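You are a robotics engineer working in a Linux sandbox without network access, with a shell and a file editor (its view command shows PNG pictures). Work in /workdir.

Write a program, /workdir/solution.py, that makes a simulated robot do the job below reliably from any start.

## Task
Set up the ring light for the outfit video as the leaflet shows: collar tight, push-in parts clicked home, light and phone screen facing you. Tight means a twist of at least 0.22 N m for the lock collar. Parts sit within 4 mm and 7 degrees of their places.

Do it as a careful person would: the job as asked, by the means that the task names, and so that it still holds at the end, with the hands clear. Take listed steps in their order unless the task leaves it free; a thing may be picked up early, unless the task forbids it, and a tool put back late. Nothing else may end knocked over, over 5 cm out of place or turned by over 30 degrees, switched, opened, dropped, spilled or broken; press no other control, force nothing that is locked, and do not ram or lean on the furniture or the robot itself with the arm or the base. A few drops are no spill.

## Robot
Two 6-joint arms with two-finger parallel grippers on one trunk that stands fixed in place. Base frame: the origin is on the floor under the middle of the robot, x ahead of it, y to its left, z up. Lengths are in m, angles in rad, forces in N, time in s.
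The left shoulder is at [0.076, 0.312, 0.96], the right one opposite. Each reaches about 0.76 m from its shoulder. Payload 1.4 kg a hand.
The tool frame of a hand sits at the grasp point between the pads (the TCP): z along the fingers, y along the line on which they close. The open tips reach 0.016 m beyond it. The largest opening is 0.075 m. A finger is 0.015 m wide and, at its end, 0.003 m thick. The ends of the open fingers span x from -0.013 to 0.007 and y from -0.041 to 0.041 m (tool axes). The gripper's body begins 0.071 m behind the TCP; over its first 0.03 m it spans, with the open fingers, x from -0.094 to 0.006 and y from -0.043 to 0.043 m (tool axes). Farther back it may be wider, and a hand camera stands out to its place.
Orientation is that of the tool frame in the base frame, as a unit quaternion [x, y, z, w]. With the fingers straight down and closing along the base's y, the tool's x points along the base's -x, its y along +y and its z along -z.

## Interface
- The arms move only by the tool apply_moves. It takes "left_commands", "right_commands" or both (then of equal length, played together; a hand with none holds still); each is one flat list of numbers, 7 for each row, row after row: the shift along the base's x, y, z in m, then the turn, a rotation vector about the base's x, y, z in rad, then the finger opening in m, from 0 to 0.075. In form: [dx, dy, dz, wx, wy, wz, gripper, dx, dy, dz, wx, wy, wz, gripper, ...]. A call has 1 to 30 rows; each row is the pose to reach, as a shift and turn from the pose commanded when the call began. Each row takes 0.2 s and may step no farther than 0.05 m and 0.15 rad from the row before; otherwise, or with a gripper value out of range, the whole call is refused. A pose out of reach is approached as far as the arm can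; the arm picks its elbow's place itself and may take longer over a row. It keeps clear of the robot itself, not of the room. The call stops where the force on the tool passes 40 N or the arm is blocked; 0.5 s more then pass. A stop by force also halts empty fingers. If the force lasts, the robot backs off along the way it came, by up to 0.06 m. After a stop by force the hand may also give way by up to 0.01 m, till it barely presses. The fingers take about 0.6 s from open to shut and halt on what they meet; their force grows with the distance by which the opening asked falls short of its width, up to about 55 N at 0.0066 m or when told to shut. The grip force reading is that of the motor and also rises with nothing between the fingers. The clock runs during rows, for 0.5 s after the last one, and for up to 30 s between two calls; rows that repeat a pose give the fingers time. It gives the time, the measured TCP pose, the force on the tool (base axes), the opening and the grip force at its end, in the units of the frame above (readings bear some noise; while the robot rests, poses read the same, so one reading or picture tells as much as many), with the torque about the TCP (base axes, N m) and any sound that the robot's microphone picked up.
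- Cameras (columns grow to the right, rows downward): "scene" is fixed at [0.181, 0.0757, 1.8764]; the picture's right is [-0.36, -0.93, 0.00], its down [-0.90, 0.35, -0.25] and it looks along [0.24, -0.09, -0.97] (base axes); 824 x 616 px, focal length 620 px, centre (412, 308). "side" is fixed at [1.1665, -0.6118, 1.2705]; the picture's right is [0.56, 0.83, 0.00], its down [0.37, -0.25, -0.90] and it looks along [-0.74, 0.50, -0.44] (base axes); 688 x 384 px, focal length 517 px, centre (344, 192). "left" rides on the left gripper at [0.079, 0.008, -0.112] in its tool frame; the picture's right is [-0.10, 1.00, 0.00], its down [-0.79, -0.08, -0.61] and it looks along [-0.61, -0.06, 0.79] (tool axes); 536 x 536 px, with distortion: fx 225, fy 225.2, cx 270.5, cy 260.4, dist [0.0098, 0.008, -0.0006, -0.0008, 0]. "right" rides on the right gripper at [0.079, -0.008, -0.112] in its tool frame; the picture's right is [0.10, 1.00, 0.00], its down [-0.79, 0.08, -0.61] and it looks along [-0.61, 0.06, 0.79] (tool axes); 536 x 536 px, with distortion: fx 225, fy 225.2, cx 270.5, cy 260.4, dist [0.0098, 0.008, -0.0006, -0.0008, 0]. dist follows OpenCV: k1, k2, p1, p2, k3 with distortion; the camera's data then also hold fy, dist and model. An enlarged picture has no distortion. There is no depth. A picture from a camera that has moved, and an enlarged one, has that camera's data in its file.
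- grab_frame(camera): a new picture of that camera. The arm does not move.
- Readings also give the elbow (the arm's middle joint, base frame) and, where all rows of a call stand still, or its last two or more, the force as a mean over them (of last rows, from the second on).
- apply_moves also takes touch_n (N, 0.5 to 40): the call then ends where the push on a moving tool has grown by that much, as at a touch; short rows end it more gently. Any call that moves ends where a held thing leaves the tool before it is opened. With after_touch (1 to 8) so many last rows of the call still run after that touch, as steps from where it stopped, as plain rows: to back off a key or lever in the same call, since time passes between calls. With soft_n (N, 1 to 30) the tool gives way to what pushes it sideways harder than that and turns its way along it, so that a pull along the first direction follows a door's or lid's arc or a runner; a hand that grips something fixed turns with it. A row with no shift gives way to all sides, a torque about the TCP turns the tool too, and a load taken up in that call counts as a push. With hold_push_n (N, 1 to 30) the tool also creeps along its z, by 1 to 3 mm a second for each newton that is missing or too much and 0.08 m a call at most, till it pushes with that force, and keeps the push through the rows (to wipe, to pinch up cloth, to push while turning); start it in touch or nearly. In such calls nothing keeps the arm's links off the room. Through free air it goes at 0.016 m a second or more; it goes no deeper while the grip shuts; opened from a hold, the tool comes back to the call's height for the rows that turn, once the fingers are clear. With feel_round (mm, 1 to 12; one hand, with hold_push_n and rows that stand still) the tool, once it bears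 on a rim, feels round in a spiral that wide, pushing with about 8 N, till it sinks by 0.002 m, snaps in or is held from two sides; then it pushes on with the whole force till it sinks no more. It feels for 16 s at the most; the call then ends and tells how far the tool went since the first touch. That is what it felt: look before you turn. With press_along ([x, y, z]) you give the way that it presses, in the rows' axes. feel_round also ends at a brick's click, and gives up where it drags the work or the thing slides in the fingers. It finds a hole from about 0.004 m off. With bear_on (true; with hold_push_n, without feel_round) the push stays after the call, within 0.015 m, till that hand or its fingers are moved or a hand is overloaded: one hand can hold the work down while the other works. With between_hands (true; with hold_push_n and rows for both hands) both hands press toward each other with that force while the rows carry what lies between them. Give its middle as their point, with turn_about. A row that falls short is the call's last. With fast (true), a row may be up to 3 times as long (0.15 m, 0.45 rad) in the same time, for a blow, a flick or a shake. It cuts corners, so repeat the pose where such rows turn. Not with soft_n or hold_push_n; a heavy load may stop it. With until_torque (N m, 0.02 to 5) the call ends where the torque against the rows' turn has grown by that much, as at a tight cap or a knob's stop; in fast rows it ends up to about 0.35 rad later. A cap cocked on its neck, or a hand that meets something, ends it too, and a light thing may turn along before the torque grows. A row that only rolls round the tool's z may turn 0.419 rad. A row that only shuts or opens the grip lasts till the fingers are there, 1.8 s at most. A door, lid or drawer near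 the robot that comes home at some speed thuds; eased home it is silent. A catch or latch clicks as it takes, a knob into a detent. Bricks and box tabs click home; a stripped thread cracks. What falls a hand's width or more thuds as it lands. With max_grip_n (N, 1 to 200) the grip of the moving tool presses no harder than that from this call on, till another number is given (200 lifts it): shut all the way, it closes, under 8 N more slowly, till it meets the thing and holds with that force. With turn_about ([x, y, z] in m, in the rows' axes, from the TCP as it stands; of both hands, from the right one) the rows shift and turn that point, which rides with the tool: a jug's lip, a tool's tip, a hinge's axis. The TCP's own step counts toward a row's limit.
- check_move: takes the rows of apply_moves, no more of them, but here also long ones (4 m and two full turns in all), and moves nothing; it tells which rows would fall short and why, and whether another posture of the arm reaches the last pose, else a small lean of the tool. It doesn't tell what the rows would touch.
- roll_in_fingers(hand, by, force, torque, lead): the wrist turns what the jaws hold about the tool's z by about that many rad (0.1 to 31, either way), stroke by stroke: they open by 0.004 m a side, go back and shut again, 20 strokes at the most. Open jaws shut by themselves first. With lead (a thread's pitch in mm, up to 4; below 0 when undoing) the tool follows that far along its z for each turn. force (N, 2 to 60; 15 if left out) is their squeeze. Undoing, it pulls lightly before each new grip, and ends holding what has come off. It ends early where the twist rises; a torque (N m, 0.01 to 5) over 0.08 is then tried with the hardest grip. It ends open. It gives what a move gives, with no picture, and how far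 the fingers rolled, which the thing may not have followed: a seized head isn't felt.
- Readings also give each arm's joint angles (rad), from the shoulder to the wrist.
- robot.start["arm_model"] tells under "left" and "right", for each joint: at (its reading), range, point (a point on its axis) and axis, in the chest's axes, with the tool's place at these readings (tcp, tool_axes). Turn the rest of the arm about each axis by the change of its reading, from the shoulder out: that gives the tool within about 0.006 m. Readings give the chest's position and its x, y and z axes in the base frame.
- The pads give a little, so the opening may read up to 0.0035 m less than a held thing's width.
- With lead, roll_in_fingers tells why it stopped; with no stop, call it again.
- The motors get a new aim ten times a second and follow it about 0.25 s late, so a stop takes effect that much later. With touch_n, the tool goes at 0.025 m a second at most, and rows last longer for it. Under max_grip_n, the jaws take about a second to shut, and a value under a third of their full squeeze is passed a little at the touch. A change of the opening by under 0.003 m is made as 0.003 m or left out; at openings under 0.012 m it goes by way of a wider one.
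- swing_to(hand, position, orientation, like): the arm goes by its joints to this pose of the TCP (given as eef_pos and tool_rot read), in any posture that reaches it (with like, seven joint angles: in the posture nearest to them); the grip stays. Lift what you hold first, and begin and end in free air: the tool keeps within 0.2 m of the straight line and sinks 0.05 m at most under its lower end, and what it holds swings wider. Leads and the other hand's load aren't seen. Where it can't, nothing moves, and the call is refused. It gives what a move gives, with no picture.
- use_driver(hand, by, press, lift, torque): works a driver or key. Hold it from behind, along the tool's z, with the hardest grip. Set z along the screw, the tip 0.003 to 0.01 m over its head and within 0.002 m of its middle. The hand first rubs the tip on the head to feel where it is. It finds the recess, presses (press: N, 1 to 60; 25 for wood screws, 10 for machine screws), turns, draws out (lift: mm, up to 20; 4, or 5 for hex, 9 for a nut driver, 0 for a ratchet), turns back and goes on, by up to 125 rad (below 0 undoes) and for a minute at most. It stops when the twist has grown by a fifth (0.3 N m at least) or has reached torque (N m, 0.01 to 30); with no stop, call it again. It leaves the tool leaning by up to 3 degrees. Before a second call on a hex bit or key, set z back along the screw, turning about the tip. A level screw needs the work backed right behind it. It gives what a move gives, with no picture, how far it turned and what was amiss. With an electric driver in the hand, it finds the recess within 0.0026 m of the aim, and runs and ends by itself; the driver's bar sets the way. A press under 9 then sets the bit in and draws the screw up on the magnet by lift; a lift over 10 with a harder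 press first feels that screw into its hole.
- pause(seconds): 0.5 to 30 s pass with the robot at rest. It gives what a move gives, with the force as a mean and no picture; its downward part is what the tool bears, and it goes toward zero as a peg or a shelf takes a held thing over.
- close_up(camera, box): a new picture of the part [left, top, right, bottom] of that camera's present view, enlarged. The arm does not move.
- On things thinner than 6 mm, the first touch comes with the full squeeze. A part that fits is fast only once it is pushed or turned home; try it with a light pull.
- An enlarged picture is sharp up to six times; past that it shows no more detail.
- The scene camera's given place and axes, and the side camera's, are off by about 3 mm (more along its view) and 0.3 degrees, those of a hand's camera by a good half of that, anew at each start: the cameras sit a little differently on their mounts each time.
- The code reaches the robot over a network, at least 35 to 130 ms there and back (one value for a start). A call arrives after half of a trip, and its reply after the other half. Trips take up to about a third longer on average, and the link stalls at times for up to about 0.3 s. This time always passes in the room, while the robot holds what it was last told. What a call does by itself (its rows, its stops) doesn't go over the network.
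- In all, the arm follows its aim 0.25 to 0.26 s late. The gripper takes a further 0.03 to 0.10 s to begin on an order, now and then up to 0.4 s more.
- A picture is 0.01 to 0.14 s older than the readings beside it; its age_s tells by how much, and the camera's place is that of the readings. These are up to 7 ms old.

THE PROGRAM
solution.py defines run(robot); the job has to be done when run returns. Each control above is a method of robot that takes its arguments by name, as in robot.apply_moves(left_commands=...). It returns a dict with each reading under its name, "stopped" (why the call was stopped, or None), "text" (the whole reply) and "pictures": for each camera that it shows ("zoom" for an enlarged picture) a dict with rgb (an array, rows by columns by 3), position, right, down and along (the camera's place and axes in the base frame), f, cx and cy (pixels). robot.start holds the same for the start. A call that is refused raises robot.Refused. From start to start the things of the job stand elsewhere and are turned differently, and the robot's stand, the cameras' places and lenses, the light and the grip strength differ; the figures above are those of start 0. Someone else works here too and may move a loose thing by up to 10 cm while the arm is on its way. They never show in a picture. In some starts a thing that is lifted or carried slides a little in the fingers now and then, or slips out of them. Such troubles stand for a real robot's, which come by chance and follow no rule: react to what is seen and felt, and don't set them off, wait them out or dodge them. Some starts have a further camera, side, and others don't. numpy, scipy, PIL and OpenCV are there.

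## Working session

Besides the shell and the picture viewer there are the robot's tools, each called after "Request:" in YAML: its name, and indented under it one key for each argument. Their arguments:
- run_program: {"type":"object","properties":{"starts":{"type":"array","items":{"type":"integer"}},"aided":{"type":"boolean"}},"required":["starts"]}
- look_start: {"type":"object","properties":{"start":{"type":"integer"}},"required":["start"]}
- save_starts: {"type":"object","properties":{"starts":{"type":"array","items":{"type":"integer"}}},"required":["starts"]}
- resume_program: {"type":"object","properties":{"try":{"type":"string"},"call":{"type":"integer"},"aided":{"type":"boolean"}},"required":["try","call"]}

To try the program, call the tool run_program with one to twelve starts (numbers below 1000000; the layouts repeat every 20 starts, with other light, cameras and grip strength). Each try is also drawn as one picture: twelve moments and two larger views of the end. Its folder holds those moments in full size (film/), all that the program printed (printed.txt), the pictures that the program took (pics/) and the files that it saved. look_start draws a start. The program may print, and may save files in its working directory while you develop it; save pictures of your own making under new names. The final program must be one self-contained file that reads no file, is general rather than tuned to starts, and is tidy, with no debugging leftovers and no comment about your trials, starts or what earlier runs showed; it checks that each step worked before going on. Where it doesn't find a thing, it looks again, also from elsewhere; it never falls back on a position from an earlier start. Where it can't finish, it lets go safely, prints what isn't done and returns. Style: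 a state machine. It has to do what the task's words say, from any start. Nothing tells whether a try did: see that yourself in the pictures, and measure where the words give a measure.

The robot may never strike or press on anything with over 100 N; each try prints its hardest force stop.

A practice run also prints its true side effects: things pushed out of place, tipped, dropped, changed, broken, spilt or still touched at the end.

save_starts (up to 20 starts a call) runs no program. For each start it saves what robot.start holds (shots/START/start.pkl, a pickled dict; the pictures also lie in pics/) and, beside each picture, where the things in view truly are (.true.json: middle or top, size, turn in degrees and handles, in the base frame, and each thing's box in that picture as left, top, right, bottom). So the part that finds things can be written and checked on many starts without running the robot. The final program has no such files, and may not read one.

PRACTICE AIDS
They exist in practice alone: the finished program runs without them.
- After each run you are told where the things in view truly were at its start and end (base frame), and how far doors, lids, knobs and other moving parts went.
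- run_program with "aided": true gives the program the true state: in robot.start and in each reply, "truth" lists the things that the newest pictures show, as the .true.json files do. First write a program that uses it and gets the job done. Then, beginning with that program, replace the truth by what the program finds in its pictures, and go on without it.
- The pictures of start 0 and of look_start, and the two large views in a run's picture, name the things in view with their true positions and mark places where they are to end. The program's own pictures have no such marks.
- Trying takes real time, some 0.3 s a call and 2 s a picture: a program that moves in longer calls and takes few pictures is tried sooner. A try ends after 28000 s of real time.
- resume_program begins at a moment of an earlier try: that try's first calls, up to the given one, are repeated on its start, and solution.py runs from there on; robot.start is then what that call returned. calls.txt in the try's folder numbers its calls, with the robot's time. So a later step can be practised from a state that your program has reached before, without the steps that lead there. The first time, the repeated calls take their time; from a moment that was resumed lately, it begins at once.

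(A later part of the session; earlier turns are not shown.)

```bash
cd /workdir; cat src/f_plan.py; cat src/i_slide.py
```

```text
# ---------------------------------------------------------------------------------------------------------------------
# Choosing grips

STAND_OFF = .055
LIFT = .035
RELAY_COST = 6.
GRAZE = -.003


def backed(tool, distance):
    return tool @ shift(-distance * UP)


def jaw_room(width):
    return min(width + (.018 if width > .01 else .028), OPEN)


def resting(world, shape, T):
    """The poses T, raised or lowered onto the floor, or for the crossbar onto its two low rests."""
    points = apply(T, shape.cloud)
    local = apply(inv(world.board.pose()), points)[..., None, :2] / MM
    on_rest = (abs(local - np.array(RESTS)[:, :2]) < REST_SIZE[:2]).all(-1).any(-1) & (shape is CROSSBAR.shape)
    return raised(T, (world.floor(points, 0) + REST_SIZE[2] * MM * on_rest - points[..., 2]).max(-1))


def free_places(world, thing, ups, yaws, count, keep_out=np.zeros((0, 3))):
    """For each way of lying, a few roomy poses on the board within easy reach, with their costs."""
    board, half, cell = world.board.pose(), BOARD.shape.high[:2], .004
    points = apply(inv(board), np.r_[world.obstacles(without=[thing]), keep_out])
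    lowest, overhang = (.007, .045) if thing.kind is CROSSBAR else (.003, -.012)
    points = points[(points[:, 2] > lowest) & (points[:, 2] < .15) & (abs(points[:, :2]) < half + .08).all(1), :2]

    def cells(xy):
        return tuple(np.moveaxis(((xy + half + .08) / cell).astype(int), -1, 0))

    free = np.ones(np.add(cells(half + .08), 1), 'u1')
    free[cells(points)] = 0
    room = cv2.distanceTransform(free, cv2.DIST_L2, 5) * cell
    spots = np.stack(np.meshgrid(np.arange(-.42, .421, .01), np.arange(-.14, .141, .01), 0), -1).reshape(-1, 3)
    placed = apply(board, spots)
    reach = np.min([norm(placed[:, :2] - arm.shoulder[:2]) for arm in world.arms], 0)
    remoteness = 15 * (abs(reach - .4) - .03).clip(0) + norm(placed - thing.middle())
    poses, costs = [], []
    for up, yaw in itertools.product(ups, yaws):
        T = turn(2, yaw) @ upright(up) @ shift(-thing.shape.middle)
        outline = np.unique((apply(T, thing.shape.cloud)[:, :2] / .008).round(), axis=0) * .008
        inside = np.flatnonzero((np.maximum(-spots[:, :2] - outline.min(0), spots[:, :2] + outline.max(0)) < half + overhang).all(1))
        gaps = room[cells(spots[inside, None, :2] + outline)].min(1)
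        prices = np.where(gaps > .011, remoteness[inside] + .05 / gaps.clip(.001, .05) - 1, np.inf)
        for _ in range(count):
            if np.isfinite(prices).any():
                spot = spots[inside[prices.argmin()]]
                poses.append(resting(world, thing.shape, board @ shift(spot) @ T))
                costs.append(prices.min())
                prices[norm(spots[inside] - spot) < .07] = np.inf
    return np.reshape(poses, (-1, 4, 4)), np.array(costs)


@dataclass
class Leg:
    """One pick and place: the arm, its tool's pose in the thing's frame, and where the thing goes."""
    arm: Arm
    grip: np.ndarray
    width: float
    goal: int
    stopover: np.ndarray = None


class Planner:
    """Finds the cheapest chain of grips that takes a thing to one of the goal poses; clearances are checked lazily."""

    def __init__(self, world, thing, goals, rise, goal_costs=0., tilt_cost=1.5):
        self.world, self.thing, self.arms, self.tilt_cost = world, thing, world.arms, tilt_cost
        self.grips, self.widths, self.grip_costs = thing.kind.grips
        holder = thing.parent if isinstance(thing.parent, Arm) else None
        if holder:
            self.arms, self.grips, self.widths, self.grip_costs = [holder], inv(thing.local)[None], np.r_[holder.width], np.zeros(1)
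        self.clouds = {arm: world.obstacles(without=[thing]) for arm in self.arms}
        self.goals = len(goals)
        if not len(goals):
            raise Setback(f'there is no room for the {thing.name}')
        nearer = min(self.arms, key=lambda arm: norm(arm.shoulder - thing.middle()))
        if not holder:
            thing.spin_toward(UP if abs(thing.pose()[2, 2]) < .97 else thing.middle() - nearer.shoulder)
        self.poses, self.rises = [thing.pose(), *goals], [LIFT] + [rise] * len(goals)
        self.costs = np.array([self.reach(T, height) for T, height in zip(self.poses, self.rises)])
        self.costs[1:] += np.reshape(goal_costs, (-1, 1))
        self.checked = set()
        if holder:
            self.costs[0], self.checked = 0, {(0, 0)}

    def reach(self, T, rise):
        """Cost of each arm's grips on the thing at T, by reach and height over the floor."""
        tools = T @ self.grips
        costs = np.full((len(self.arms), len(tools)), np.inf, 'f4')
        useful = np.flatnonzero(tools[:, 2, 2] < .25)
        lowest = (tools[useful, 2, :3] @ hand_hulls(self.widths.min()).corners.T).min(1) + tools[useful, 2, 3]
        useful = useful[lowest > self.world.floor(T[:3, 3]) + GRAZE - BOARD_HEIGHT * (T is self.poses[0])]
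        for row, arm in zip(costs, self.arms):
            cost = strain(arm.solve(tools[useful]))
            k = useful[np.isfinite(cost)]
            nearby = np.maximum(strain(arm.solve(backed(tools[k], STAND_OFF))), strain(arm.solve(raised(tools[k], rise))))
            row[k] = cost[np.isfinite(cost)] + .3 * nearby + self.grip_costs[k] / 2 + self.tilt_cost * (1 + tools[k, 2, 2])
        return costs.ravel()

    def check(self, place, choice):
        """Add the cost of poor clearance to a grip at a place."""
        if (place, choice) in self.checked:
            return
        self.checked.add((place, choice))
        arm, k = self.arms[choice // len(self.grips)], choice % len(self.grips)
        tool, rise = self.poses[place] @ self.grips[k], self.rises[place]
        gap = self.world.floor_gap([(hand_hulls(self.widths[k]), tool)])
        for T in (tool, backed(tool, STAND_OFF / 2), backed(tool, STAND_OFF), raised(tool, rise / 2), raised(tool, rise)):
            if gap < GRAZE:
                break
            pieces = arm.body(arm.true_links(arm.solve(T)), jaw_room(self.widths[k]))
            gap = min(gap, self.world.floor_gap(pieces) + .005, *(hulls.gap(at, self.clouds[arm], .012) for hulls, at in pieces))
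        self.costs[place, choice] += np.interp(gap, (GRAZE, .001, .002, .004, .007, .012), (30, 9, 4, 1.5, .5, 0), left=np.inf)

    def add_stopovers(self, poses, costs):
        self.poses += list(poses)
        self.rises += [LIFT] * len(poses)
        self.costs = np.concatenate([self.costs] + [[self.reach(T, LIFT) + cost / 2] for T, cost in zip(poses, costs)])

    def cheapest(self, relays):
        """The cheapest chain by present costs, as (from, grip, to) legs."""
        goals, stops = self.costs[1:1 + self.goals], self.costs[1 + self.goals:]
        onward, offers = [goals.min(0)], [None]
        for _ in range(relays):
            offers.append((stops + onward[-1]).min(1, keepdims=True) + RELAY_COST)
            onward.append(np.minimum(onward[0], (stops + offers[-1]).min(0)))
        chain, place = [], 0
        for depth in range(relays, -1, -1):
            choice = (self.costs[place] + onward[depth]).argmin()
            if not np.isfinite(self.costs[place, choice] + onward[depth][choice]):
                return []
            if onward[depth][choice] == onward[0][choice]:
                return chain + [(place, choice, 1 + goals[:, choice].argmin())]
            chain.append((place, choice, 1 + self.goals + (stops[:, choice] + offers[depth][:, 0]).argmin()))
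            place = chain[-1][2]

    def price(self, chain):
        return sum(self.costs[a, k] + self.costs[b, k] + RELAY_COST for a, k, b in chain) - RELAY_COST if chain else np.inf

    def search(self, relays, rounds):
        best = []
        for n in range(rounds):
            chain = self.cheapest(relays)
            if self.price(best) <= self.price(chain) + .1 + .004 * n:
                break
            for a, choice, b in chain:
                self.check(a, choice)
                self.check(b, choice)
            best = min(best, chain, key=self.price)
        return best

    def plan(self, stopovers=None):
        """The first leg of the best chain; stopovers gives the poses where the thing may be set down on its way."""
        chain = self.search(0, 1500)
        if stopovers and self.price(chain) > RELAY_COST + 6:
            poses, costs = stopovers()
            if len(poses):
                for choice in np.flatnonzero(np.isfinite(self.costs[0])):
                    self.check(0, choice)
                self.add_stopovers(poses, costs)
                chain = min(chain, self.search(2, 400), key=self.price)
        self.chain = chain
        if not chain:
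            raise Setback(f'no grip reaches the {self.thing.name}')
        _, choice, place = chain[0]
        arm, k = self.arms[choice // len(self.grips)], choice % len(self.grips)
        return Leg(arm, self.grips[k], self.widths[k], place - 1, self.poses[place] if len(chain) > 1 else None)
# ---------------------------------------------------------------------------------------------------------------------
# The base is too heavy to lift, so it is slid and turned by its post. Its places are (x, y, yaw) on the board.

PLATE = np.array([.13, .075])
SWEEP_ROOM = .016
WORK_ROOM = .022
SLIDE_LIFT = 6.
SLIDE_FRICTION = 7.
FRICTION_RADIUS = .12


def on_board(world, places):
    return world.board.pose() @ shift(places * [1, 1, 0]) @ turn(2, places[..., 2])


def board_place(world, T):
    local = inv(world.board.pose()) @ T
    return np.r_[local[:2, 3], heading(local)]


def stretch(way):
    """How far a change of place takes the plate's rim."""
    return norm(way[..., :2]) + FRICTION_RADIUS * abs(way[..., 2])


def course_through(*places, spacing=.012):
    legs = [np.linspace(a, b, int(stretch(b - a) / spacing) + 2)[1:] for a, b in zip(places, places[1:]) if stretch(b - a) > MM]
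    return np.concatenate([[places[0]], *legs])


def plate_gaps(places, points):
    """Distances of points on the board from the plate, at each of its places."""
    away = points[:, :2] - places[:, None, :2]
    c, s = np.cos(places[:, 2:]), np.sin(places[:, 2:])
    local = np.stack([c * away[..., 0] + s * away[..., 1], c * away[..., 1] - s * away[..., 0]], -1)
    return norm((abs(local) - PLATE + .012).clip(0)) - .012


def swept_points(world, course):
    """Points over all the floor that the plate passes on its course."""
    x, y = np.meshgrid(np.linspace(-1, 1, 24), np.linspace(-1, 1, 16))
    plate = np.c_[np.c_[x.ravel(), y.ravel()] * (PLATE + SWEEP_ROOM), np.full(x.size, .012)]
    return apply(on_board(world, course[::-2]), plate).reshape(-1, 3)


def working_cost(world, places):
    """How awkward the arms will find a base that stands at these places."""
    T = on_board(world, places)
    post, socket = (apply(T, np.array([[x, POST[1], 0]]) * MM)[:, 0, :2] for x in (0, -SOCKET))
    reaches = np.c_[norm(post - world.right.shoulder[:2]) - .45, norm(socket - world.left.shoulder[:2]) - .52,
                    norm(post - world.left.shoulder[:2]) - .61].clip(0)
    return reaches @ [25, 15, 25] + reaches ** 2 @ [250, 100, 250]


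def slide_plan(world, base):
    """The cheapest course that brings the base round to the front and within easy reach, and the things in its way."""
    start, back = board_place(world, base.pose()), inv(world.board.pose())
    others = [thing for thing in world.things if thing.known and thing is not base and not thing.rides_on(base)]
    outlines = []
    for thing in others:
        points = apply(back @ thing.pose(), thing.shape.cloud)
        points = points[points[:, 2] > .003]
        outlines.append(points[np.unique(np.round(points[:, :2] / .008), axis=0, return_index=True)[1]])
    points, firsts = np.concatenate(outlines), np.cumsum([0] + [len(outline) for outline in outlines[:-1]])
    prices = np.array([{CROSSBAR: 4.}.get(thing.kind, 1.5 if thing.kind.loose else 1e3) + thing.bother for thing in others])
    leeway = plate_gaps(start[None], points)[0] - .003

    def met(places, room):
        return np.logical_or.reduceat((plate_gaps(places, points) < np.minimum(room, leeway)).any(0), firsts)

    def swept(a, b):
        return met(course_through(a, b, spacing=.025), SWEEP_ROOM)

    def grid(xs, ys):
        return np.array([(x, y, 0) for x in xs for y in ys]) * MM

    goals = np.r_[grid(range(10, 200, 15), range(-85, 50, 15)), [np.clip(start * [1, 1, 0], [0, -.095, 0], [.2, .06, 0])]]
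    crowding = np.logical_or.reduceat(plate_gaps(goals, points) < WORK_ROOM * (goals != goals[-1]).any(1)[:, None] * .3
                                      + WORK_ROOM * .7, firsts, 1)
    goal_costs = working_cost(world, goals)
    likely = np.argsort(goal_costs + crowding @ prices)[:40]
    pivots = [start * [1, 1, 0]] + list(grid(range(-10, 141, 25), range(-50, 41, 15)) if abs(start[2]) > .15 else [])
    offers = []
    for pivot, yaw in itertools.product(pivots, (start[2], start[2] - np.sign(start[2]) * 2 * PI)):
        if abs(yaw) < 4:
            first, turned = np.r_[start[:2], yaw], np.r_[pivot[:2], yaw]
            before = swept(first, turned) | swept(turned, pivot)
            toll = 2 * (stretch(turned - first) + stretch(pivot - turned)) + .2 * abs(yaw) * working_cost(world, pivot[None])[0]
            if before @ prices < 1e3:
                offers += [(toll + 2 * stretch(goals[k] - pivot) + goal_costs[k], before | crowding[k], (first, turned, pivot, goals[k]))
                           for k in likely]
    best = np.inf, None, None
    for cost, hit, places in sorted(offers, key=lambda offer: offer[0] + offer[1] @ prices):
        if cost + hit @ prices >= best[0]:
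            break
        hit = hit | swept(*places[2:])
        best = min(best, (cost + hit @ prices, hit, places), key=lambda offer: offer[0])
    if best[0] > 1e3:
        raise Setback('the base is hemmed in')
    return course_through(*best[2]), [thing for thing, hit in zip(others, best[1]) if hit]


def slide_grip(world, base, course):
    """The arm and grip that take the base farthest along its course, and how many places of it they cover."""
    grips, widths, costs = base.kind.grips
    spanning = (costs == 0) & (-.78 < grips[:, 2, 2]) & (grips[:, 2, 2] < -.3)
    grips, widths = grips[spanning] @ shift(.006 * UP), widths[spanning]
    tools = on_board(world, course)[:, None] @ grips
    cloud, offers = world.obstacles(without=[thing for thing in world.things if thing is base or thing.rides_on(base)]), []
    for arm in world.arms:
        strains = strain(arm.solve(tools))
        strains[0] = np.maximum(strains[0], strain(arm.solve(backed(tools[0], STAND_OFF))))
        covered = np.logical_and.accumulate(strains < 4.5)
        for k in np.flatnonzero(covered[1]):
            count = covered[:, k].sum()
            offers.append((strains[:count, k].mean() - count - 8 * (count == len(course)), arm, k, count))
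    found = []
    for cost, arm, k, count in sorted(offers, key=lambda offer: offer[0]):
        if found and cost > min(offer[0] for offer in found):
            break

        def clear(T, opening=widths[k]):
            return world.gap(arm.body(arm.true_links(arm.solve(T)), opening), cloud) > .012

        if clear(backed(tools[0, k], STAND_OFF), OPEN):
            cut = next((n for n in range(count) if not clear(tools[n, k])), count)
            while cut > 1 and not (np.isfinite(strain(arm.solve(backed(tools[cut - 1, k], STAND_OFF))))
                                   and clear(backed(tools[cut - 1, k], STAND_OFF), OPEN)):
                cut -= 1
            if cut > 1:
                found.append((cost + count - cut + 8 * (cut < count == len(course)), Leg(arm, grips[k], widths[k], 0), cut))
    if not found:
        raise Setback('no grip can slide the base')
    return min(found, key=lambda offer: offer[0])[1:]


def slide(hands, base, leg, course):
    """Drag the base through the course, a stretch at a time, easing its weight and allowing for friction."""
    world, arm = hands.world, leg.arm
    hands.grip(base, leg)
    lag = np.zeros(3)
    for part in np.array_split(np.arange(1, len(course)), -(-len(course) // 7)):
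        places = np.r_[course[part[0] - 1:part[-1] + 1], course[part[-1:]]]
        ways = np.diff(places, axis=0)
        ways[-1] = ways[-2]
        places = places[1:] + np.outer(np.linspace(0, 1, len(places))[1:], lag)
        pushes = []
        for T, way in zip(on_board(world, places), unit(ways * [1, 1, FRICTION_RADIUS]) * SLIDE_FRICTION):
            pushes.append(wrench(world.board.pose()[:3, :2] @ way[:2], T[:3, 3], way[2] * FRICTION_RADIUS * UP)
                          + wrench(SLIDE_LIFT * UP, (T @ leg.grip)[:3, 3]))
        path = arm.solve(on_board(world, places) @ leg.grip)
        if not np.isfinite(strain(path)).all() or arm.follow(path, pushes=pushes, free=False):
            break
        base.loosen(3, 4, about=arm.pose()[:3, 3])
        hands.check_hold(arm)
        miss = course[part[-1]] - board_place(world, base.pose())
        miss[2] = (miss[2] + PI) % (2 * PI) - PI
        log('SLIDE miss', miss * 1e3, 'tilt', base.pose()[:3, 2], 'z', base.pose()[2, 3])
        if norm(miss[:2]) > .025:
            break
        lag = (lag + .7 * miss).clip([-.02, -.02, -.25], [.02, .02, .25])
    arm.follow(arm.straight(on_board(world, board_place(world, base.pose())) @ leg.grip, count=3), free=False)
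    hands.let_go(arm)
    base.put(on_board(world, board_place(world, base.pose())), [6, 6, .7], [.4, .4, 3])
    if not world.look(arm.camera, base):
        raise Setback('the base is not where it was slid to')
```

```bash
cd /workdir; cat src/h_work.py
```

```text
# ---------------------------------------------------------------------------------------------------------------------
# Handling one part

PUSHES = (14., 20., 26., 32.)
FIRST_PUSH = 7.
LONGEST_LEAD = .105
BACK_LEAN = .06


@dataclass
class Seat:
    """Where a part goes on its host and how far it goes in. Without a click, it is home within the slack of that."""
    host: Thing
    place: tuple
    depth: float
    clicks: bool = True
    slack: float = .0025
    backrest: bool = False

    def pose(self):
        return self.host.pose() @ shift(np.array(self.place) * MM)

    def offsets(self, part):
        """How far the part lies beside and above its place, and by what angle it is off."""
        T = inv(self.pose()) @ part.pose()
        angle = np.arccos(min(T[2, 2], 1)) if part.kind.round else min(norm(untwist(T @ spin)[3:]) for spin in part.kind.symmetries)
        return norm(T[:2, 3]), T[2, 3], angle

    def holds(self, part):
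        aside, height, tilt = self.offsets(part)
        return aside < .004 and height < self.depth - .0005 and tilt < .2

    def lean(self, part):
        """How far the part leans toward the back."""
        return self.pose()[:3, 1] @ part.pose()[:3, 2]


class Hands:
    def __init__(self, world):
        self.world = world

    def calibrate(self, thing):
        """Learn both arms' errors by looking at a thing from several sides."""
        world = self.world
        for arm in world.arms:
            postures = []

            def unlike_before(ways, q):
                return sum(3 * np.exp(-((q - earlier)[:, 3:] ** 2).sum(1)) for earlier in postures) + .5 * ways[:, 2]

            for distance in (.32, .26, .22):
                q = world.vantage(arm, thing.middle(), distance, unlike_before)
                if q is not None:
                    world.travel(arm, q)
                    world.look(arm.camera, thing)
                    postures.append(q)
            world.park(arm)

    def grip(self, thing, leg):
        """Go to the thing by sight and grip it."""
        world, arm = self.world, leg.arm
        planned = thing.pose()

        def grip():
            thing.spin_toward(planned[:3, 0])
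            return thing.pose() @ leg.grip

        world.park(world.other(arm))
        world.travel(arm, arm.solve(backed(grip(), STAND_OFF)), jaw_room(leg.width))
        for distance, drift in ((STAND_OFF, 3), (.022, .7)):
            if distance < STAND_OFF:
                arm.line(backed(grip(), distance), .016)
            thing.loosen([drift, drift, .5], np.array([1, 1, 2]) * min(1, .03 / thing.shape.radius))
            if not world.look(arm.camera, thing):
                raise Setback(f'the {thing.name} is not where it was')
        arm.line(grip(), .008)
        arm.settle(grip())
        arm.work_fingers(0., max_grip_n=thing.kind.squeeze)
        if not -thing.kind.squash - .006 < arm.width - leg.width < .005:
            arm.work_fingers(jaw_room(max(leg.width, arm.width)))
            raise Setback(f'the fingers missed the {thing.name}')
        thing.hang_on(arm)
        arm.held, arm.weight, arm.held_width = thing, thing.kind.mass * GRAVITY, arm.width
        thing.loosen([1.5, 2, 1], [2, 3, 3], arm.pose(), arm.pose()[:3, 3])
        if thing.kind.thin and leg.width < .01:
            thing.tie(arm, arm.pose() @ inv(leg.grip), [np.inf, .5, np.inf], [.4, np.inf, .4], arm.pose(), arm.pose()[:3, 3])

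    def take(self, thing, leg):
        self.grip(thing, leg)
        leg.arm.line(raised(leg.arm.pose(), LIFT), .01)
        self.check_hold(leg.arm)

    def check_hold(self, arm, *others, focus=None):
        """See how the held thing lies in the fingers now."""
        thing = arm.held
        thing.loosen([1, .2, 1], [.3, 2, .3], arm.pose(), arm.pose()[:3, 3])
        seen = self.world.look(arm.camera, *others, thing, focus=focus)
        if thing not in seen and not self.find_in_hand(arm):
            raise Setback(f'the {thing.name} is not in the fingers')
        if any(other not in seen for other in others) and not self.world.look(arm.camera, *others, others[0].parent or others[0]):
            raise Setback(f'the {others[0].name} is not where it was')

    def find_in_hand(self, arm):
        """Look for the held thing as if it had slid or swung a good way in the fingers, with the other hand too if need be."""
        world, thing = self.world, arm.held
        if arm.width < arm.held_width / 2:
            return False
        thing.loosen([5, 1, 5], [3, 12, 3], arm.pose(), arm.pose()[:3, 3])
        if world.look(arm.camera, thing):
            return True
        watcher = self.watcher(arm, thing.middle())
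        seen = bool(watcher and world.look(watcher.camera, thing))
        world.park(world.other(arm))
        return seen

    def second_look(self, thing, host):
        """Look at a part on its host from somewhere else. Returns whether it was seen."""
        thing.jolt(1.5)
        arm = self.world.visit(thing.middle(), .16 + thing.shape.radius / 2, lambda ways, _: 3 * (ways[:, 2] + .6) ** 2)
        return bool(arm) and thing in self.world.look(arm.camera, host, thing)

    def get_clear(self, arm):
        """After a setback: note what the hand has lost, and lift it or draw it back from the work."""
        world, thing = self.world, arm.held
        if thing and (thing.kind is BASE or arm.width < arm.held_width / 2):
            thing.hang_on(None)
            arm.held, thing.known = None, thing.kind is BASE
        if not arm.held and arm.opening < arm.width + .008:
            arm.work_fingers(jaw_room(max(arm.width, .02)))
        if world.arm_gap(arm, arm.q, world.obstacles(arm), enough=.03) < .02:
            with contextlib.suppress(Setback):
                arm.line(raised(arm.pose(), .05) if arm.held else backed(arm.pose(), STAND_OFF), .01)
        if arm.held:
            self.find_in_hand(arm)

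    def tool_for(self, arm, T):
        """The tool pose that brings the held thing to T."""
        return T @ inv(arm.held.local)

    def let_go(self, arm, seat=None):
        """Open the fingers and draw the hand back. What is loose before a backrest is nudged onto that, or it might topple."""
        thing, width = arm.held, arm.width
        thing.hang_on(seat and seat.host)
        arm.held = None
        arm.slacken()
        if seat and seat.backrest:
            T = seat.pose()
            way = (BACK_LEAN - seat.lean(thing)) * (arm.pose()[2, 3] - T[2, 3])
            arm.work_fingers(width + .006)
            with contextlib.suppress(Setback):
                arm.line(shift(T[:3, 1] * (way + .003)) @ arm.pose(), .003, free=False)
            arm.slacken()
            thing.put(T, 1.5, 1.5, seat.host)
        arm.work_fingers(jaw_room(width + thing.kind.squash))
        thing.loosen(1, 2 * min(1., .03 / thing.shape.radius))
        arm.line(backed(arm.pose(), STAND_OFF), .01)

    def set_down(self, arm, T):
        """Put the held thing down at T."""
        world, thing = self.world, arm.held
        world.travel(arm, arm.solve(self.tool_for(arm, raised(T, LIFT))), pace=.024)
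        thing.loosen([1, .2, 1], [.3, 2, .3], arm.pose(), arm.pose()[:3, 3])
        if not world.look(arm.camera, thing):
            self.find_in_hand(arm)
        arm.line(self.tool_for(arm, raised(T, .008)), .008)
        arm.line(self.tool_for(arm, raised(T, -.004)), .003, free=False)
        self.let_go(arm)
        thing.loosen(2, 3)
        if not world.look(arm.camera, thing):
            raise Setback(f'the {thing.name} did not stay where it was put')

    def put_away(self, thing):
        """Put a held thing down wherever its present grip allows."""
        places, costs = free_places(self.world, thing, thing.kind.rests, np.arange(12) * PI / 6, 2)
        leg = Planner(self.world, thing, places, LIFT, costs).plan()
        self.set_down(leg.arm, places[leg.goal])

    def line_up(self, arm, seat, spin, careful):
        """Bring the held part just over its seat by sight, with the other hand's camera too if one view leaves doubt."""
        world, thing = self.world, arm.held

        def tool(height):
            ahead = seat.backrest * np.interp(height, (.004, .03), (0, .025))
            return self.tool_for(arm, seat.pose() @ shift([0, -ahead, seat.depth + height]) @ spin)

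        def focus():
            return np.r_[world.corners(thing), apply(seat.pose() @ spin, thing.shape.hulls.corners)]

        def settle(height, across):
            arm.settle(tool(height), across, .002, .015, thing.local[:3, 3])

        world.travel(arm, arm.solve(tool(.03)), pace=.024)
        seat.host.loosen([.5, .5, .1], [.1, .1, .2])
        self.check_hold(arm, seat.host)
        if world.gap([(hand_hulls(arm.width), tool(-seat.depth))], world.obstacles(arm, [thing])) < GRAZE - .002:
            raise Setback(f'the hand has no room to seat the {thing.name}')
        arm.line(tool(.01), .006)
        settle(.01, .0015)
        self.check_hold(arm, seat.host, focus=focus())
        doubt = world.doubt(thing, seat.host, thing.pose()[:3, 3])
        log('DOUBT', doubt * 1e3)
        watcher = self.watcher(arm, raised(seat.pose(), seat.depth)[:3, 3]) if careful or thing.kind.thin or doubt > .0011 else None
        if watcher:
            world.look(watcher.camera, seat.host, thing, focus=focus())
        arm.line(tool(.004), .005)
        world.look(arm.camera, seat.host, thing, focus=focus())
        if watcher:
            world.look(watcher.camera, seat.host, thing, focus=focus())
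            world.park(watcher)
        settle(.004, .0006)

    def watcher(self, arm, point):
        """Bring the other hand's camera to where it sees the point from the side. Returns that arm, if it got there."""
        world, other = self.world, self.world.other(arm)
        own = unit(point - arm.camera.pose()[:3, 3])
        q = world.vantage(other, point, .17, lambda ways, _: 5 * (ways @ own) ** 2 + 2 * ways[:, 2] ** 2)
        if q is None:
            return None
        world.travel(other, q)
        return other

    def height_over(self, thing, seat):
        return (inv(seat.pose()) @ thing.pose())[2, 3]

    def push(self, arm, point, way, forces, may_creep=False):
        """Press straight down through a point, harder and harder until a click is heard, then ease off.

        The force comes from a command that leads the hand. Where it may lead no farther, the robot can creep on by itself.
        """
        world, start = self.world, arm.pose()
        q, force = arm.solve(raised(start, -way)), 0.
        per_newton = arm.give(q, wrench(-UP, point)) - arm.give(q, NO_WRENCH)
        lead = difference(arm.tool(q + per_newton), arm.tool(q))
        most = LONGEST_LEAD / max(norm(lead[:3]), .3 * norm(lead[3:]))
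        arm.slacken()
        for wanted in forces:
            led, creeps = min(wanted, most), may_creep and wanted > most
            steps = [*np.linspace(force, led, 2 + int((led - force) / 3))[1:]] + [led] * (8 if creeps else 1)
            options = {'hold_push_n': min(wanted, 30.), 'press_along': [0, 0, -1]} if creeps else {}
            arm.drag = np.sign(per_newton)
            stopped = arm.follow([q] * len(steps), pushes=[wrench(-UP * f, point) for f in steps], free=False, **options)
            force, most = (0., .6 * led) if stopped else (led, most)
            moved = arm.pose()[:3, 3] - start[:3, 3]
            if world.clicked or norm(moved[:2]) > .012 or -moved[2] > way + .016 or wanted >= most and not may_creep:
                break
        arm.slacken(arm.solve(raised(start, max(moved[2] + .002, -way))))
        return world.clicked

    def insert(self, arm, seat, spin):
        """Lower the held part into its seat and push it home. Returns whether it clicked."""
        world, thing = self.world, arm.held
        for attempt in range(4):
            self.line_up(arm, seat, spin, attempt > 0)
            world.clicked = False
            arm.line(raised(arm.pose(), -self.height_over(thing, seat)), .003, free=False)
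            if world.clicked or self.push(arm, thing.pose()[:3, 3], self.height_over(thing, seat), [FIRST_PUSH]):
                return True
            self.check_hold(arm, seat.host)
            x, y, height = (inv(seat.pose()) @ thing.pose())[:3, 3]
            log('HEIGHT', difference(thing.pose(), seat.pose() @ spin) * 1e3)
            if np.hypot(x, y) < (.005 if height < seat.depth - .004 else .0016):
                if seat.clicks and self.push(arm, thing.pose()[:3, 3], height, PUSHES):
                    return True
                if height > seat.slack - .0005:
                    if not seat.clicks and self.push(arm, thing.pose()[:3, 3], height, PUSHES[:1]):
                        return True
                    self.check_hold(arm, seat.host)
                    height = self.height_over(thing, seat)
                    log('HEIGHT', difference(thing.pose(), seat.pose() @ spin) * 1e3)
                if height < (seat.depth - .0015 if seat.clicks else seat.slack):
                    return False
            arm.line(raised(arm.pose(), seat.depth - height + .012), .006)
        raise Setback(f'the {thing.name} does not go in')

    def press(self, thing, seat):
        """Take a part that sits in its seat anew, as nearly from above as can be, and push it home. Returns whether it clicked."""
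        leg = Planner(self.world, thing, [thing.pose()], LIFT, tilt_cost=12.).plan()
        self.grip(thing, leg)
        way = max(self.height_over(thing, seat), 0)
        clicked = self.push(leg.arm, thing.pose()[:3, 3], way, (FIRST_PUSH, *PUSHES)[:None if seat.clicks else 2], True)
        self.let_go(leg.arm, seat)
        return clicked, leg
```

```bash
cd /workdir; cat src/k_job.py src/j_screw.py; cat dev/x9.py dev/aid.py
```

```text
# ---------------------------------------------------------------------------------------------------------------------
# The job, as a state machine: each state does its piece of work and returns the next state

QUARTERS = np.arange(8) * PI / 4
MOST_SETBACKS = 8
MOST_STATES = 250
MOST_PRESSES = 2
PARTS = {'base': BASE, 'ring light': RING, 'phone': PHONE, 'cradle': CRADLE, 'crossbar': CROSSBAR, 'battery': BATTERY,
         'second battery': BATTERY, 'remote': REMOTE, 'collar': COLLAR, 'knob': KNOB, 'windshield': WINDSHIELD,
         'microphone': MICROPHONE}


class Assembly:
    def __init__(self, robot):
        self.world = world = World(robot)
        self.hands = Hands(world)
        self.parts = parts = {name: world.add(name, kind) for name, kind in PARTS.items()}
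        self.base = base = parts['base']
        self.seats = {
            parts['battery']: Seat(base, (*BAYS[0][:2], 17), .008),
            parts['second battery']: Seat(base, (*BAYS[1][:2], 17), .008),
            parts['remote']: Seat(base, (*DOCK[:2], 16), .0146, False),
            parts['knob']: Seat(base, (*PIN[:2], 16), .011),
            parts['crossbar']: Seat(base, (*POST[:2], 74.5), .0545, False),
            parts['collar']: Seat(base, (*POST[:2], 96), .033, False),
            parts['cradle']: Seat(parts['crossbar'], (-SOCKET, 0, 12), .014),
            parts['microphone']: Seat(parts['crossbar'], (SOCKET, 0, 12), .014),
            parts['windshield']: Seat(parts['microphone'], (0, 0, 46), .032),
            parts['ring light']: Seat(base, (*POST[:2], 111.5), .0175),
            parts['phone']: Seat(parts['cradle'], (0, 0, 17.6), .0228, False, .007, True)}
        self.done, self.doubts = set(), []
        self.stowed = self.calibrated = self.base_placed = self.clicked = False
        self.leg, self.setbacks, self.presses = None, 0, 0

    @property
    def part(self):
        """The next part in the leaflet's order."""
        return next((part for part in self.seats if part not in self.done), None)

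    @property
    def seat(self):
        return self.seats[self.part]

    def run(self):
        state, trouble = self.survey, 'it takes too many steps'
        for _ in range(MOST_STATES):
            try:
                state = state()
            except (Setback, self.world.robot.Refused) as setback:
                state, trouble = self.recover, setback
                self.setbacks += 1
                print(f'Setback: {trouble}.')
            if state is None or self.setbacks > MOST_SETBACKS:
                break
        if state:
            self.give_up(trouble)

    def survey(self):
        """With the arms out of the way, find all that isn't where it was last seen."""
        world = self.world
        if not self.stowed:
            self.stowed = True
            world.stow()
        for arm in world.arms:
            world.park(arm)
        if not world.board.known:
            find_room(world)
        for part in self.parts.values():
            if part.known and not part.parent and world.misses(part, 3):
                part.known = False
        if not self.base.known:
            self.base_placed = False
        seek(world, world.scene, self.parts.values())
        if self.base.known and not self.calibrated:
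            self.hands.calibrate(self.base)
            self.calibrated = True
        return self.choose if all(part.known for part in self.parts.values()) else self.search

    def search(self):
        """Look for what is missing with the hands' cameras, from one spot over the table after another."""
        world = self.world
        for spot in SEARCH_SPOTS:
            point = apply(world.board.pose(), np.array(spot))
            arm = world.visit(point, .3, lambda ways, _: 4 * ways[:, 2])
            if arm and not seek(world, arm.camera, self.parts.values()):
                return self.survey
        raise Setback('no camera finds the ' + ', '.join(name for name, part in self.parts.items() if not part.known))

    def choose(self):
        world = self.world
        if any(arm.held for arm in world.arms):
            return self.carry_on
        if something_moved(world, [part for part in self.parts.values() if not part.parent]):
            return self.survey
        if not self.base_placed:
            return self.place_base
        if not self.part:
            return self.review
        return self.inspect if self.part.parent else self.fetch

    def place_base(self):
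        """One step toward having the base face front within easy reach: clear its way, or slide it."""
        world, base = self.world, self.base
        course, in_the_way = slide_plan(world, base)
        if norm(course[0, :2] - course[-1, :2]) < .02 and abs(course[0, 2]) < .06 and not in_the_way:
            self.base_placed = True
        elif in_the_way:
            self.set_aside(in_the_way[0], swept_points(world, course))
        else:
            leg, count = slide_grip(world, base, course)
            slide(self.hands, base, leg, course[:count])
            for thing in world.things:
                if thing.known and not thing.parent and thing not in (base, world.leaflet):
                    thing.loosen([4, 4, 0], [0, 0, .4])
            world.park(leg.arm)
            look_at_board(world, world.scene)
            return self.survey
        return self.choose

    def set_aside(self, thing, keep_out):
        world = self.world
        thing.bother += 3
        examine(world, thing)
        lying = max(thing.kind.rests, key=lambda up: thing.pose()[2, :3] @ up)
        places, costs = free_places(world, thing, [lying], np.arange(24) * PI / 12, 2, keep_out)
        leg = Planner(world, thing, places, LIFT, costs).plan(self.stopovers(thing))
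        self.hands.take(thing, leg)
        self.hands.set_down(leg.arm, places[leg.goal] if leg.stopover is None else leg.stopover)

    def stopovers(self, thing):
        return lambda: free_places(self.world, thing, thing.kind.rests, QUARTERS, 3)

    def planner(self):
        return Planner(self.world, self.part, self.seat.pose() @ self.part.kind.symmetries, self.seat.depth + .03)

    def fetch(self):
        part = self.part
        if part.kind.loose:
            examine(self.world, part)
        self.leg = self.planner().plan(self.stopovers(part))
        self.hands.take(part, self.leg)
        return self.insert if self.leg.stopover is None else self.relay

    def relay(self):
        """Set the part down where a better grip can be had."""
        self.hands.set_down(self.leg.arm, self.leg.stopover)
        return self.choose

    def carry_on(self):
        """A part is still in hand after a setback: try its seat again, or else put it down."""
        thing = next(arm.held for arm in self.world.arms if arm.held)
        if thing is self.part and self.base_placed and (self.setbacks % 2 or not thing.kind.loose):
            planner = self.planner()
            if planner.search(0, 100):
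                self.leg = planner.plan()
                return self.insert
        self.hands.put_away(thing)
        return self.choose

    def insert(self):
        part, seat, arm = self.part, self.seat, self.leg.arm
        self.clicked, self.presses = self.hands.insert(arm, seat, part.kind.symmetries[self.leg.goal]), 0
        self.hands.let_go(arm, seat)
        return self.inspect

    def inspect(self):
        """See whether the part sits in its seat, and whether it is home."""
        world, part, seat = self.world, self.part, self.seat
        arm = self.leg.arm
        seen = not arm.parked() and part in world.look(arm.camera, seat.host, part) or self.hands.second_look(part, seat.host)
        height = self.hands.height_over(part, seat)
        log('SEATED', part.name, seen, self.clicked, (inv(seat.host.pose()) @ part.pose())[:3, 3] * 1e3, 'tilt %.1f' % np.degrees(seat.offsets(part)[2]))
        if not seen or not (self.clicked or seat.holds(part)):
            part.hang_on(None)
            part.known = seen
            raise Setback(f'the {part.name} is not in its seat')
        if part.kind is COLLAR:
            return self.screw
        if not self.clicked and (seat.clicks or height > seat.slack) or seat.backrest and seat.lean(part) < -.05:
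            if self.presses < MOST_PRESSES:
                return self.press
            self.doubts.append(f'the {part.name} ' + ('did not click' if seat.clicks else 'does not sit well'))
        return self.tick_off

    def press(self):
        self.presses += 1
        self.clicked, self.leg = self.hands.press(self.part, self.seat)
        log('PRESSED', self.clicked)
        return self.inspect

    def screw(self):
        screw_down(self.world, self.part)
        return self.tick_off

    def tick_off(self):
        self.done.add(self.part)
        self.setbacks = 0
        return self.choose

    def recover(self):
        """Get both hands clear of the work, keeping hold of what they still have, and look again."""
        for arm in self.world.arms:
            if self.part and arm.held is self.part and self.seat.holds(self.part):
                self.clicked = self.world.clicked
                self.hands.let_go(arm, self.seat)
            self.hands.get_clear(arm)
        return self.survey

    def review(self):
        """With the hands clear, make sure that nothing has come off and that the stand faces front."""
        world = self.world
        for arm in world.arms:
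            world.park(arm)
        chart = Chart(world, world.scene)
        for part in self.seats:
            if world.misses(part, 1) and not self.hands.second_look(part, part.parent):
                if not find(world, world.scene, part, chart.spots(part)) or part.parent:
                    self.doubts.append(f'the {part.name} is not to be seen')
                    part.known = True
                else:
                    self.done.discard(part)
                    raise Setback(f'the {part.name} has come off')
        for arm in world.arms:
            world.park(arm)
        print('The stand is set up' + (', but ' + ' and '.join(self.doubts) if self.doubts else '') + '.')

    def give_up(self, trouble):
        """Put down what is held, draw the hands back and tell what is left."""
        for arm in self.world.arms:
            for step in (self.hands.get_clear, lambda arm: arm.held and self.hands.put_away(arm.held), self.world.park):
                with contextlib.suppress(Setback, self.world.robot.Refused):
                    step(arm)
        print(f'Stopped, as {trouble}. Not done:', ', '.join(part.name for part in self.seats if part not in self.done))


def run(robot):
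    Assembly(robot).run()
# ---------------------------------------------------------------------------------------------------------------------
# Screwing the collar down, stroke by stroke

STROKE_STEP = PI / 24
LONGEST_STROKE = 20
GENTLE_STROKE = 1.7
MOST_STROKES = 45
COLLAR_DOWN = .0863
COLLAR_WIDTH = .037
COLLAR_JAWS = .056
TIGHT_READING = .42


def collar_grips(yaws, tilt):
    """Tool poses about the collar's foot that keep the fingertips above the crossbar."""
    return shift((.0065 + .007 * abs(np.sin(tilt))) * UP) @ turn(2, yaws) @ turn(1, PI - tilt) @ shift(-FINGERTIP)


def plan_stroke(world, foot):
    """The arm, lean and yaws of a long and easy clockwise stroke round a point."""
    yaws, offers = np.arange(3 * PI / 2, -3 * PI / 2, -STROKE_STEP), []
    for arm, tilt in itertools.product(world.arms, np.radians([0, 10, 20, 30])):
        tools = shift(foot) @ collar_grips(yaws, tilt)
        strains = np.maximum(strain(arm.solve(tools)), strain(arm.solve(raised(tools, .02))))
        for count in range(4, LONGEST_STROKE + 1, 2):
            costs = np.lib.stride_tricks.sliding_window_view(strains, count + 1).max(1) + 40 / count + 4 * tilt
            offers += [(costs[k], arm, tilt, yaws[k:k + count + 1]) for k in np.argsort(costs)[:6] if np.isfinite(costs[k])]
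    clouds = {arm: world.obstacles(without=[thing for thing in world.things if thing.kind is COLLAR]) for arm in world.arms}
    for _, arm, tilt, yaws in sorted(offers, key=lambda offer: offer[0]):
        if all(world.arm_gap(arm, q, clouds[arm], .05) > .003 for q in arm.solve(shift(foot) @ collar_grips(yaws[::2], tilt))):
            return arm, tilt, yaws
    raise Setback('no hand can turn the collar')


def bears_twist(arm, foot):
    """Lean on the gripped collar with a set torque; whether the wrist's reading stays well above tight."""
    steady = 0
    for _ in range(14):
        arm.drag = np.array([0, 0, 0, 0, 0, 1.])
        if arm.follow([arm.q] * 3, pushes=[wrench(ORIGIN, foot, -UP * (TIGHT_READING + .18))] * 3, free=False):
            break
        reading = (arm.torque + cross(arm.pose()[:3, 3] - foot, arm.force))[2]
        log('TWIST', reading, arm.width)
        steady = steady + 1 if reading > TIGHT_READING and abs(arm.width - COLLAR_WIDTH) < .004 else 0
        if steady == 2:
            return True
    return False


def screw_down(world, collar):
    """Run the collar down its thread, the last turn slowly, until it is tight on the crossbar."""
    base = collar.parent

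    def foot():
        return apply(base.pose(), np.array(POST) * MM + collar.local[2, 3] * UP)

    def tool(yaw, height=0.):
        return shift(foot() + height * UP) @ collar_grips(yaw, tilt)

    arm, tilt, yaws = plan_stroke(world, foot())
    world.park(world.other(arm))
    world.travel(arm, arm.solve(tool(yaws[0], .04)), COLLAR_JAWS)
    stopped, heights = None, []
    for _ in range(MOST_STROKES):
        collar.loosen([.1, .1, .7], .2)
        base.loosen([.5, .5, .1], [.1, .1, .5])
        if collar not in world.look(arm.camera, base, collar):
            raise Setback('the collar is not on its thread')
        heights.append(collar.local[2, 3] - COLLAR_DOWN)
        log('COLLAR', heights[-1] * 1e3, stopped)
        gentle = bool(stopped) or heights[-1] < .0016
        arm.line(tool(yaws[0]), .008)
        arm.settle(tool(yaws[0]), .002, .0015, .03, tries=2)
        arm.work_fingers(0., max_grip_n=200. if gentle else 20.)
        stroke = np.linspace(yaws[0], max(yaws[-1], yaws[0] - GENTLE_STROKE), 30) if gentle else yaws
        stalled = len(heights) > 3 and heights[-4] - heights[-1] < .0005
        tight = False
        if abs(arm.width - COLLAR_WIDTH) < .004:
            pushes = [wrench(-3 * UP * (stalled and heights[-1] > .006), foot())] * len(stroke[1:])
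            stopped = arm.follow(arm.solve(tool(stroke[1:])), pushes=pushes, free=False, until_torque=.3 if gentle else .2)
            tight = gentle and (stopped or stalled) and heights[-1] < .0025 and bears_twist(arm, foot())
        arm.work_fingers(COLLAR_JAWS)
        if tight:
            arm.line(raised(arm.pose(), .05), .01)
            return
        turned = (yaws[0] - heading(arm.pose() @ turn(1, PI)) + 1) % (2 * PI) - 1
        arm.follow(arm.solve(tool(np.linspace(yaws[0] - turned, yaws[0], 2 + int(abs(turned) / STROKE_STEP)), .004)))
    raise Setback('the collar does not tighten')
def run(robot):
    if RESUME:
        A,name=unsnap(RESUME[0],Rec(robot,RESUME[1]));A.world.robot.moved=robot.start
        L=dict(A=A,name=name,w=A.world);exec(open('/workdir/dev/over.py').read(),globals(),L);name=L['name']
    else:
        A=Assembly(Rec(robot));name='survey'
    STOP=open('/workdir/dev/stop.txt').read().split()
    state=getattr(A,name);w=A.world;n=0;t0=time.time()
    while state and len(A.done)<int(STOP[0]):
        if state.__name__ not in('choose','tick_off'): snap((A,state.__name__),'r%04d_%s'%(w.robot.n,state.__name__));log('STATE',state.__name__,A.part.name if A.part else '','t',w.robot.moved.get('clock'),'wall %.0f'%(time.time()-t0))
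        try: state=state()
        except Exception as e:
            if not isinstance(e,Setback): log(traceback.format_exc());print(traceback.format_exc()[-600:]);return
            log('SETBACK',e,'in',[f.name for f in traceback.extract_tb(e.__traceback__)][1:]);print('SETBACK #%d'%w.robot.n,e);n+=1;A.setbacks+=1;state=A.recover
            if n>int(STOP[1]): return
    snap((A,'choose'),'r%04d_end'%w.robot.n);log('END wall %.0f'%(time.time()-t0))
from sol import *
import pickle,time,sys,os,traceback,io
np.set_printoptions(precision=2,suppress=True,linewidth=190)
TRUE={'base':'light stand base','battery':'battery pack','remote':'shutter remote','knob':'dimmer knob','collar':'lock collar','microphone':'microphone','windshield':'microphone windshield','cradle':'phone cradle','ring':'ring light','phone':'phone','crossbar':'crossbar','board':'beige felt board','light':'ring light'}
LIVE=[None]
def log(*a):
    s=' '.join(str(x) for x in a)
    if LIVE[0] is None: print(s)
    else:
        with open('log.txt','a') as f: f.write(f'#{LIVE[0].n} {s}\n')
class Rec:
    def __init__(s,robot,n=0):
        s.robot=robot;s.start=robot.start;s.Refused=getattr(robot,'Refused',Exception);s.n=n;s.last=robot.start;s.truth=robot.start.get('truth',[]);s.moved=robot.start;LIVE[0]=s
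    def __getattr__(s,name):
        if name.startswith('__') or name=='robot': raise AttributeError(name)
        f=getattr(s.robot,name)
        def call(**kw):
            r=f(**kw);s.n+=1;s.last=r
            if r.get('truth'): s.truth=r['truth']
            if name=='close_up' and ('heard' in r['text'] or r.get('heard')): log('SAYS in picture',r.get('heard'),r['text'][-200:])
            if name!='close_up' and name!='grab_frame':
                s.moved=r
                with open('raw.txt','a') as g: g.write(f'#{s.n} {name} '+' | '.join(l for l in r['text'].split('\n') if not l.startswith(('truth','chest')))+'\n')
                extra=[l for l in r['text'].split('\n') if l and not l.startswith(('left','right','clock','chest','truth','stops so far'))]
                if extra: log('SAYS',extra)
            return r
        return call
def _names():
    N={}
    for k,v in globals().items():
        if isinstance(v,(type,Kind,Hulls)) and getattr(v,'__module__',None)==World.__module__: N[id(v)]=k
        if isinstance(v,Kind): N[id(v.shape)]=k+'.shape'
    return N
def snap(obj,fn):
    N=_names()
    class P(pickle.Pickler):
        def persistent_id(s,o):
            if isinstance(o,Rec): return 'ROBOT'
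            if isinstance(o,np.ndarray) and o.dtype=='u1' and o.ndim==3: return 'np.zeros(%s,"u1")'%(o.shape,)
            return N.get(id(o))
    os.makedirs('snap',exist_ok=True)
    with open('snap/'+fn+'.pkl','wb') as f: P(f).dump(obj)
def unsnap(fn,robot=None):
    class U(pickle.Unpickler):
        def persistent_load(s,k): return robot if k=='ROBOT' else eval(k,globals())
    return U(open(fn,'rb')).load()
def overlay(view,*fits,size=None):
    im=np.ascontiguousarray((255*(view.rgb/255.)**.7).astype('u1'))
    for f in fits:
        if isinstance(f,Outline): uv,sure=f.pixels,None
        elif f is None: continue
        else: uv,sure=view.project(apply(f.T,f.outline.points))[0],f.sure
        for i,u in enumerate(uv[::2]):
            c=(255,255,0) if sure is None else (0,255,0) if sure[2*i]>.4 else (255,0,255)
            cv2.circle(im,tuple(((u-.5)*16).astype(int)),13,c,-1,cv2.LINE_AA,4)
    return im
def true_of(w,thing):
    c=[o for o in getattr(w.robot,'truth',[]) if o['name']==TRUE.get(thing.name.split()[-1])]
    return min(c,key=lambda o:norm(np.array(o['centre'])-thing.middle())) if c else None
_sight=World.sight;_fit=World.fit
def _f(self,view,thing):
    self.lastfit=_fit(self,view,thing);return self.lastfit
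def _s(self,view,thing,*a,**k):
    n=getattr(self.robot,'n',0);tag=f'{n:04d}_{thing.name.replace(" ","_")}'
    if LIVE[0]: snap((self,thing,view.camera,view.f,view.centre),'s'+tag)
    T0=thing.pose();C0=view.camera.pose();t=time.process_time();r=_sight(self,view,thing,*a,**k);f=self.__dict__.pop('lastfit')
    o=true_of(self,thing);d=untwist(f.T@inv(T0),f.about) if f else np.zeros(6)
    log(' ',view.camera.name,thing.name,('ok ' if r else 'BAD')+(' q%.2f s%.0f n%d'%(f.quality,f.surprise,f.outline.count) if f else ''),'moved',(d[:3]*1e3).round(1),'%.1fdeg'%np.degrees(norm(d[3:])),
          *(('err',((thing.middle()-o['centre'])*1e3).round(1)) if o else ()),'cpu%.1f'%(time.process_time()-t))
    if LIVE[0]:
        os.makedirs('fit',exist_ok=True);T=view.T;view.T=C0
        im=overlay(view,*([f] if r else [Outline(view,thing.shape,T0),f]));view.T=T
        cv2.putText(im,f'#{n} {view.camera.name} {thing.name} '+('%.2f'%f.quality if f else ''),(4,20),0,.7,(255,255,0),2);cv2.imwrite(f'fit/{tag}.jpg',im[:,:,::-1],[cv2.IMWRITE_JPEG_QUALITY,85])
    return r
World.sight=_s;World.fit=_f
_follow=Arm.follow
def _fo(self,path,opening=None,pushes=None,free=True,**o):
    before=(self.q.copy(),self.aim.copy(),self.drag.copy());r=_follow(self,path,opening,pushes,free,**o)
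    if LIVE[0]:
        with open('moves.pkl','ab') as f: pickle.dump((LIVE[0].n,self.side,free and not r,*before,np.array(path),self.q.copy(),self.drag.copy()),f)
    d=difference(self.true_links(path[-1])[-1],self.pose())
    log('  move',self.side,len(path),sys._getframe(1).f_code.co_name,sys._getframe(2).f_code.co_name,'at',(self.pose()[:3,3]*1e3).round(),'short',(d[:3]*1e3).round(1),'%.1fdeg'%np.degrees(norm(d[3:])),'F',self.force.round(),'w%.1f'%(self.width*1e3),*(('push',pushes[-1][:3].round()) if pushes is not None else ()),*((o,) if o else ()));return r
Arm.follow=_fo
_plan=Planner.plan
def _p(self,*a,**k):
    t=time.process_time()
    try: leg=_plan(self,*a,**k)
    except Setback: log('PLAN',self.thing.name,'none cpu%.1f'%(time.process_time()-t));raise
    T=self.thing.pose()@leg.grip;G=self.poses[self.chain[-1][2]]@self.grips[self.chain[-1][1]%len(self.grips)]
    log('PLAN',self.thing.name,leg.arm.side,'legs',len(self.chain),'price %.1f'%self.price(self.chain),'w',leg.width,'tilt %.0f -> %.0f'%tuple(np.degrees(np.arccos(np.clip([-T[2,2],-G[2,2]],-1,1)))),'cpu%.1f'%(time.process_time()-t));return leg
Planner.plan=_p
KINDS={'base':BASE,'battery':BATTERY,'remote':REMOTE,'knob':KNOB,'collar':COLLAR,'microphone':MICROPHONE,'windshield':WINDSHIELD,'cradle':CRADLE,'ring':RING,'phone':PHONE,'crossbar':CROSSBAR}
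def seed(robot):
    """world with things found from the truth's rough places"""
    w=World(Rec(robot));tr=list(robot.start['truth'])
    for a in w.arms: a.follow(a.paced(np.linspace(a.q,a.home,12),.036))
    w.robot.grab_frame(camera='scene');tr=w.robot.truth;T={}
    ph=[o for o in tr if o['name']=='phone'][0]
    w.board.put(shift([*ph['centre'][:2],.729])@turn(2,np.radians(ph['yaw']))@shift([.345,.02,0]),[2,2,.5],[.05,.05,.5])
    B=w.board.pose();w.fixtures.append(Hulls(apply(B,np.array([(x,y,z) for x in(-.22,.2) for y,z in((.215,0),(.32,.26),(.34,.26),(.34,0))]))).cloud)
    for o in tr:
        if o['name']=='floral shorts': w.fixtures.append(Hulls(np.array([[*c[:2],z] for c in o['corners']+o['own_corners'] for z in(.72,o['top_z'])])).cloud)
        n=[k for k,v in TRUE.items() if v==o['name'] and k!='board']
        if not n: continue
        n=n[0];k=KINDS[n];name='second battery' if n in T else n;t=T[name]=w.add(name,k);c=np.array(o['centre'])
        t.put(shift(c)@turn(2,np.radians(o['yaw']))@shift(-k.shape.middle),2,2 if o['tilt']<2 else 8)
        if o['tilt']>8:
            v=w.picture(w.scene,c+box(*[(-1,1)]*3)*k.shape.radius*1e3);t.put(recognise(w,v,k,c,.006,[(1,0,0)] if o['tilt']>60 and k.round else None)[0].T,3,6)
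    for t in T.values(): w.look(w.scene,t)
    return w,T
```

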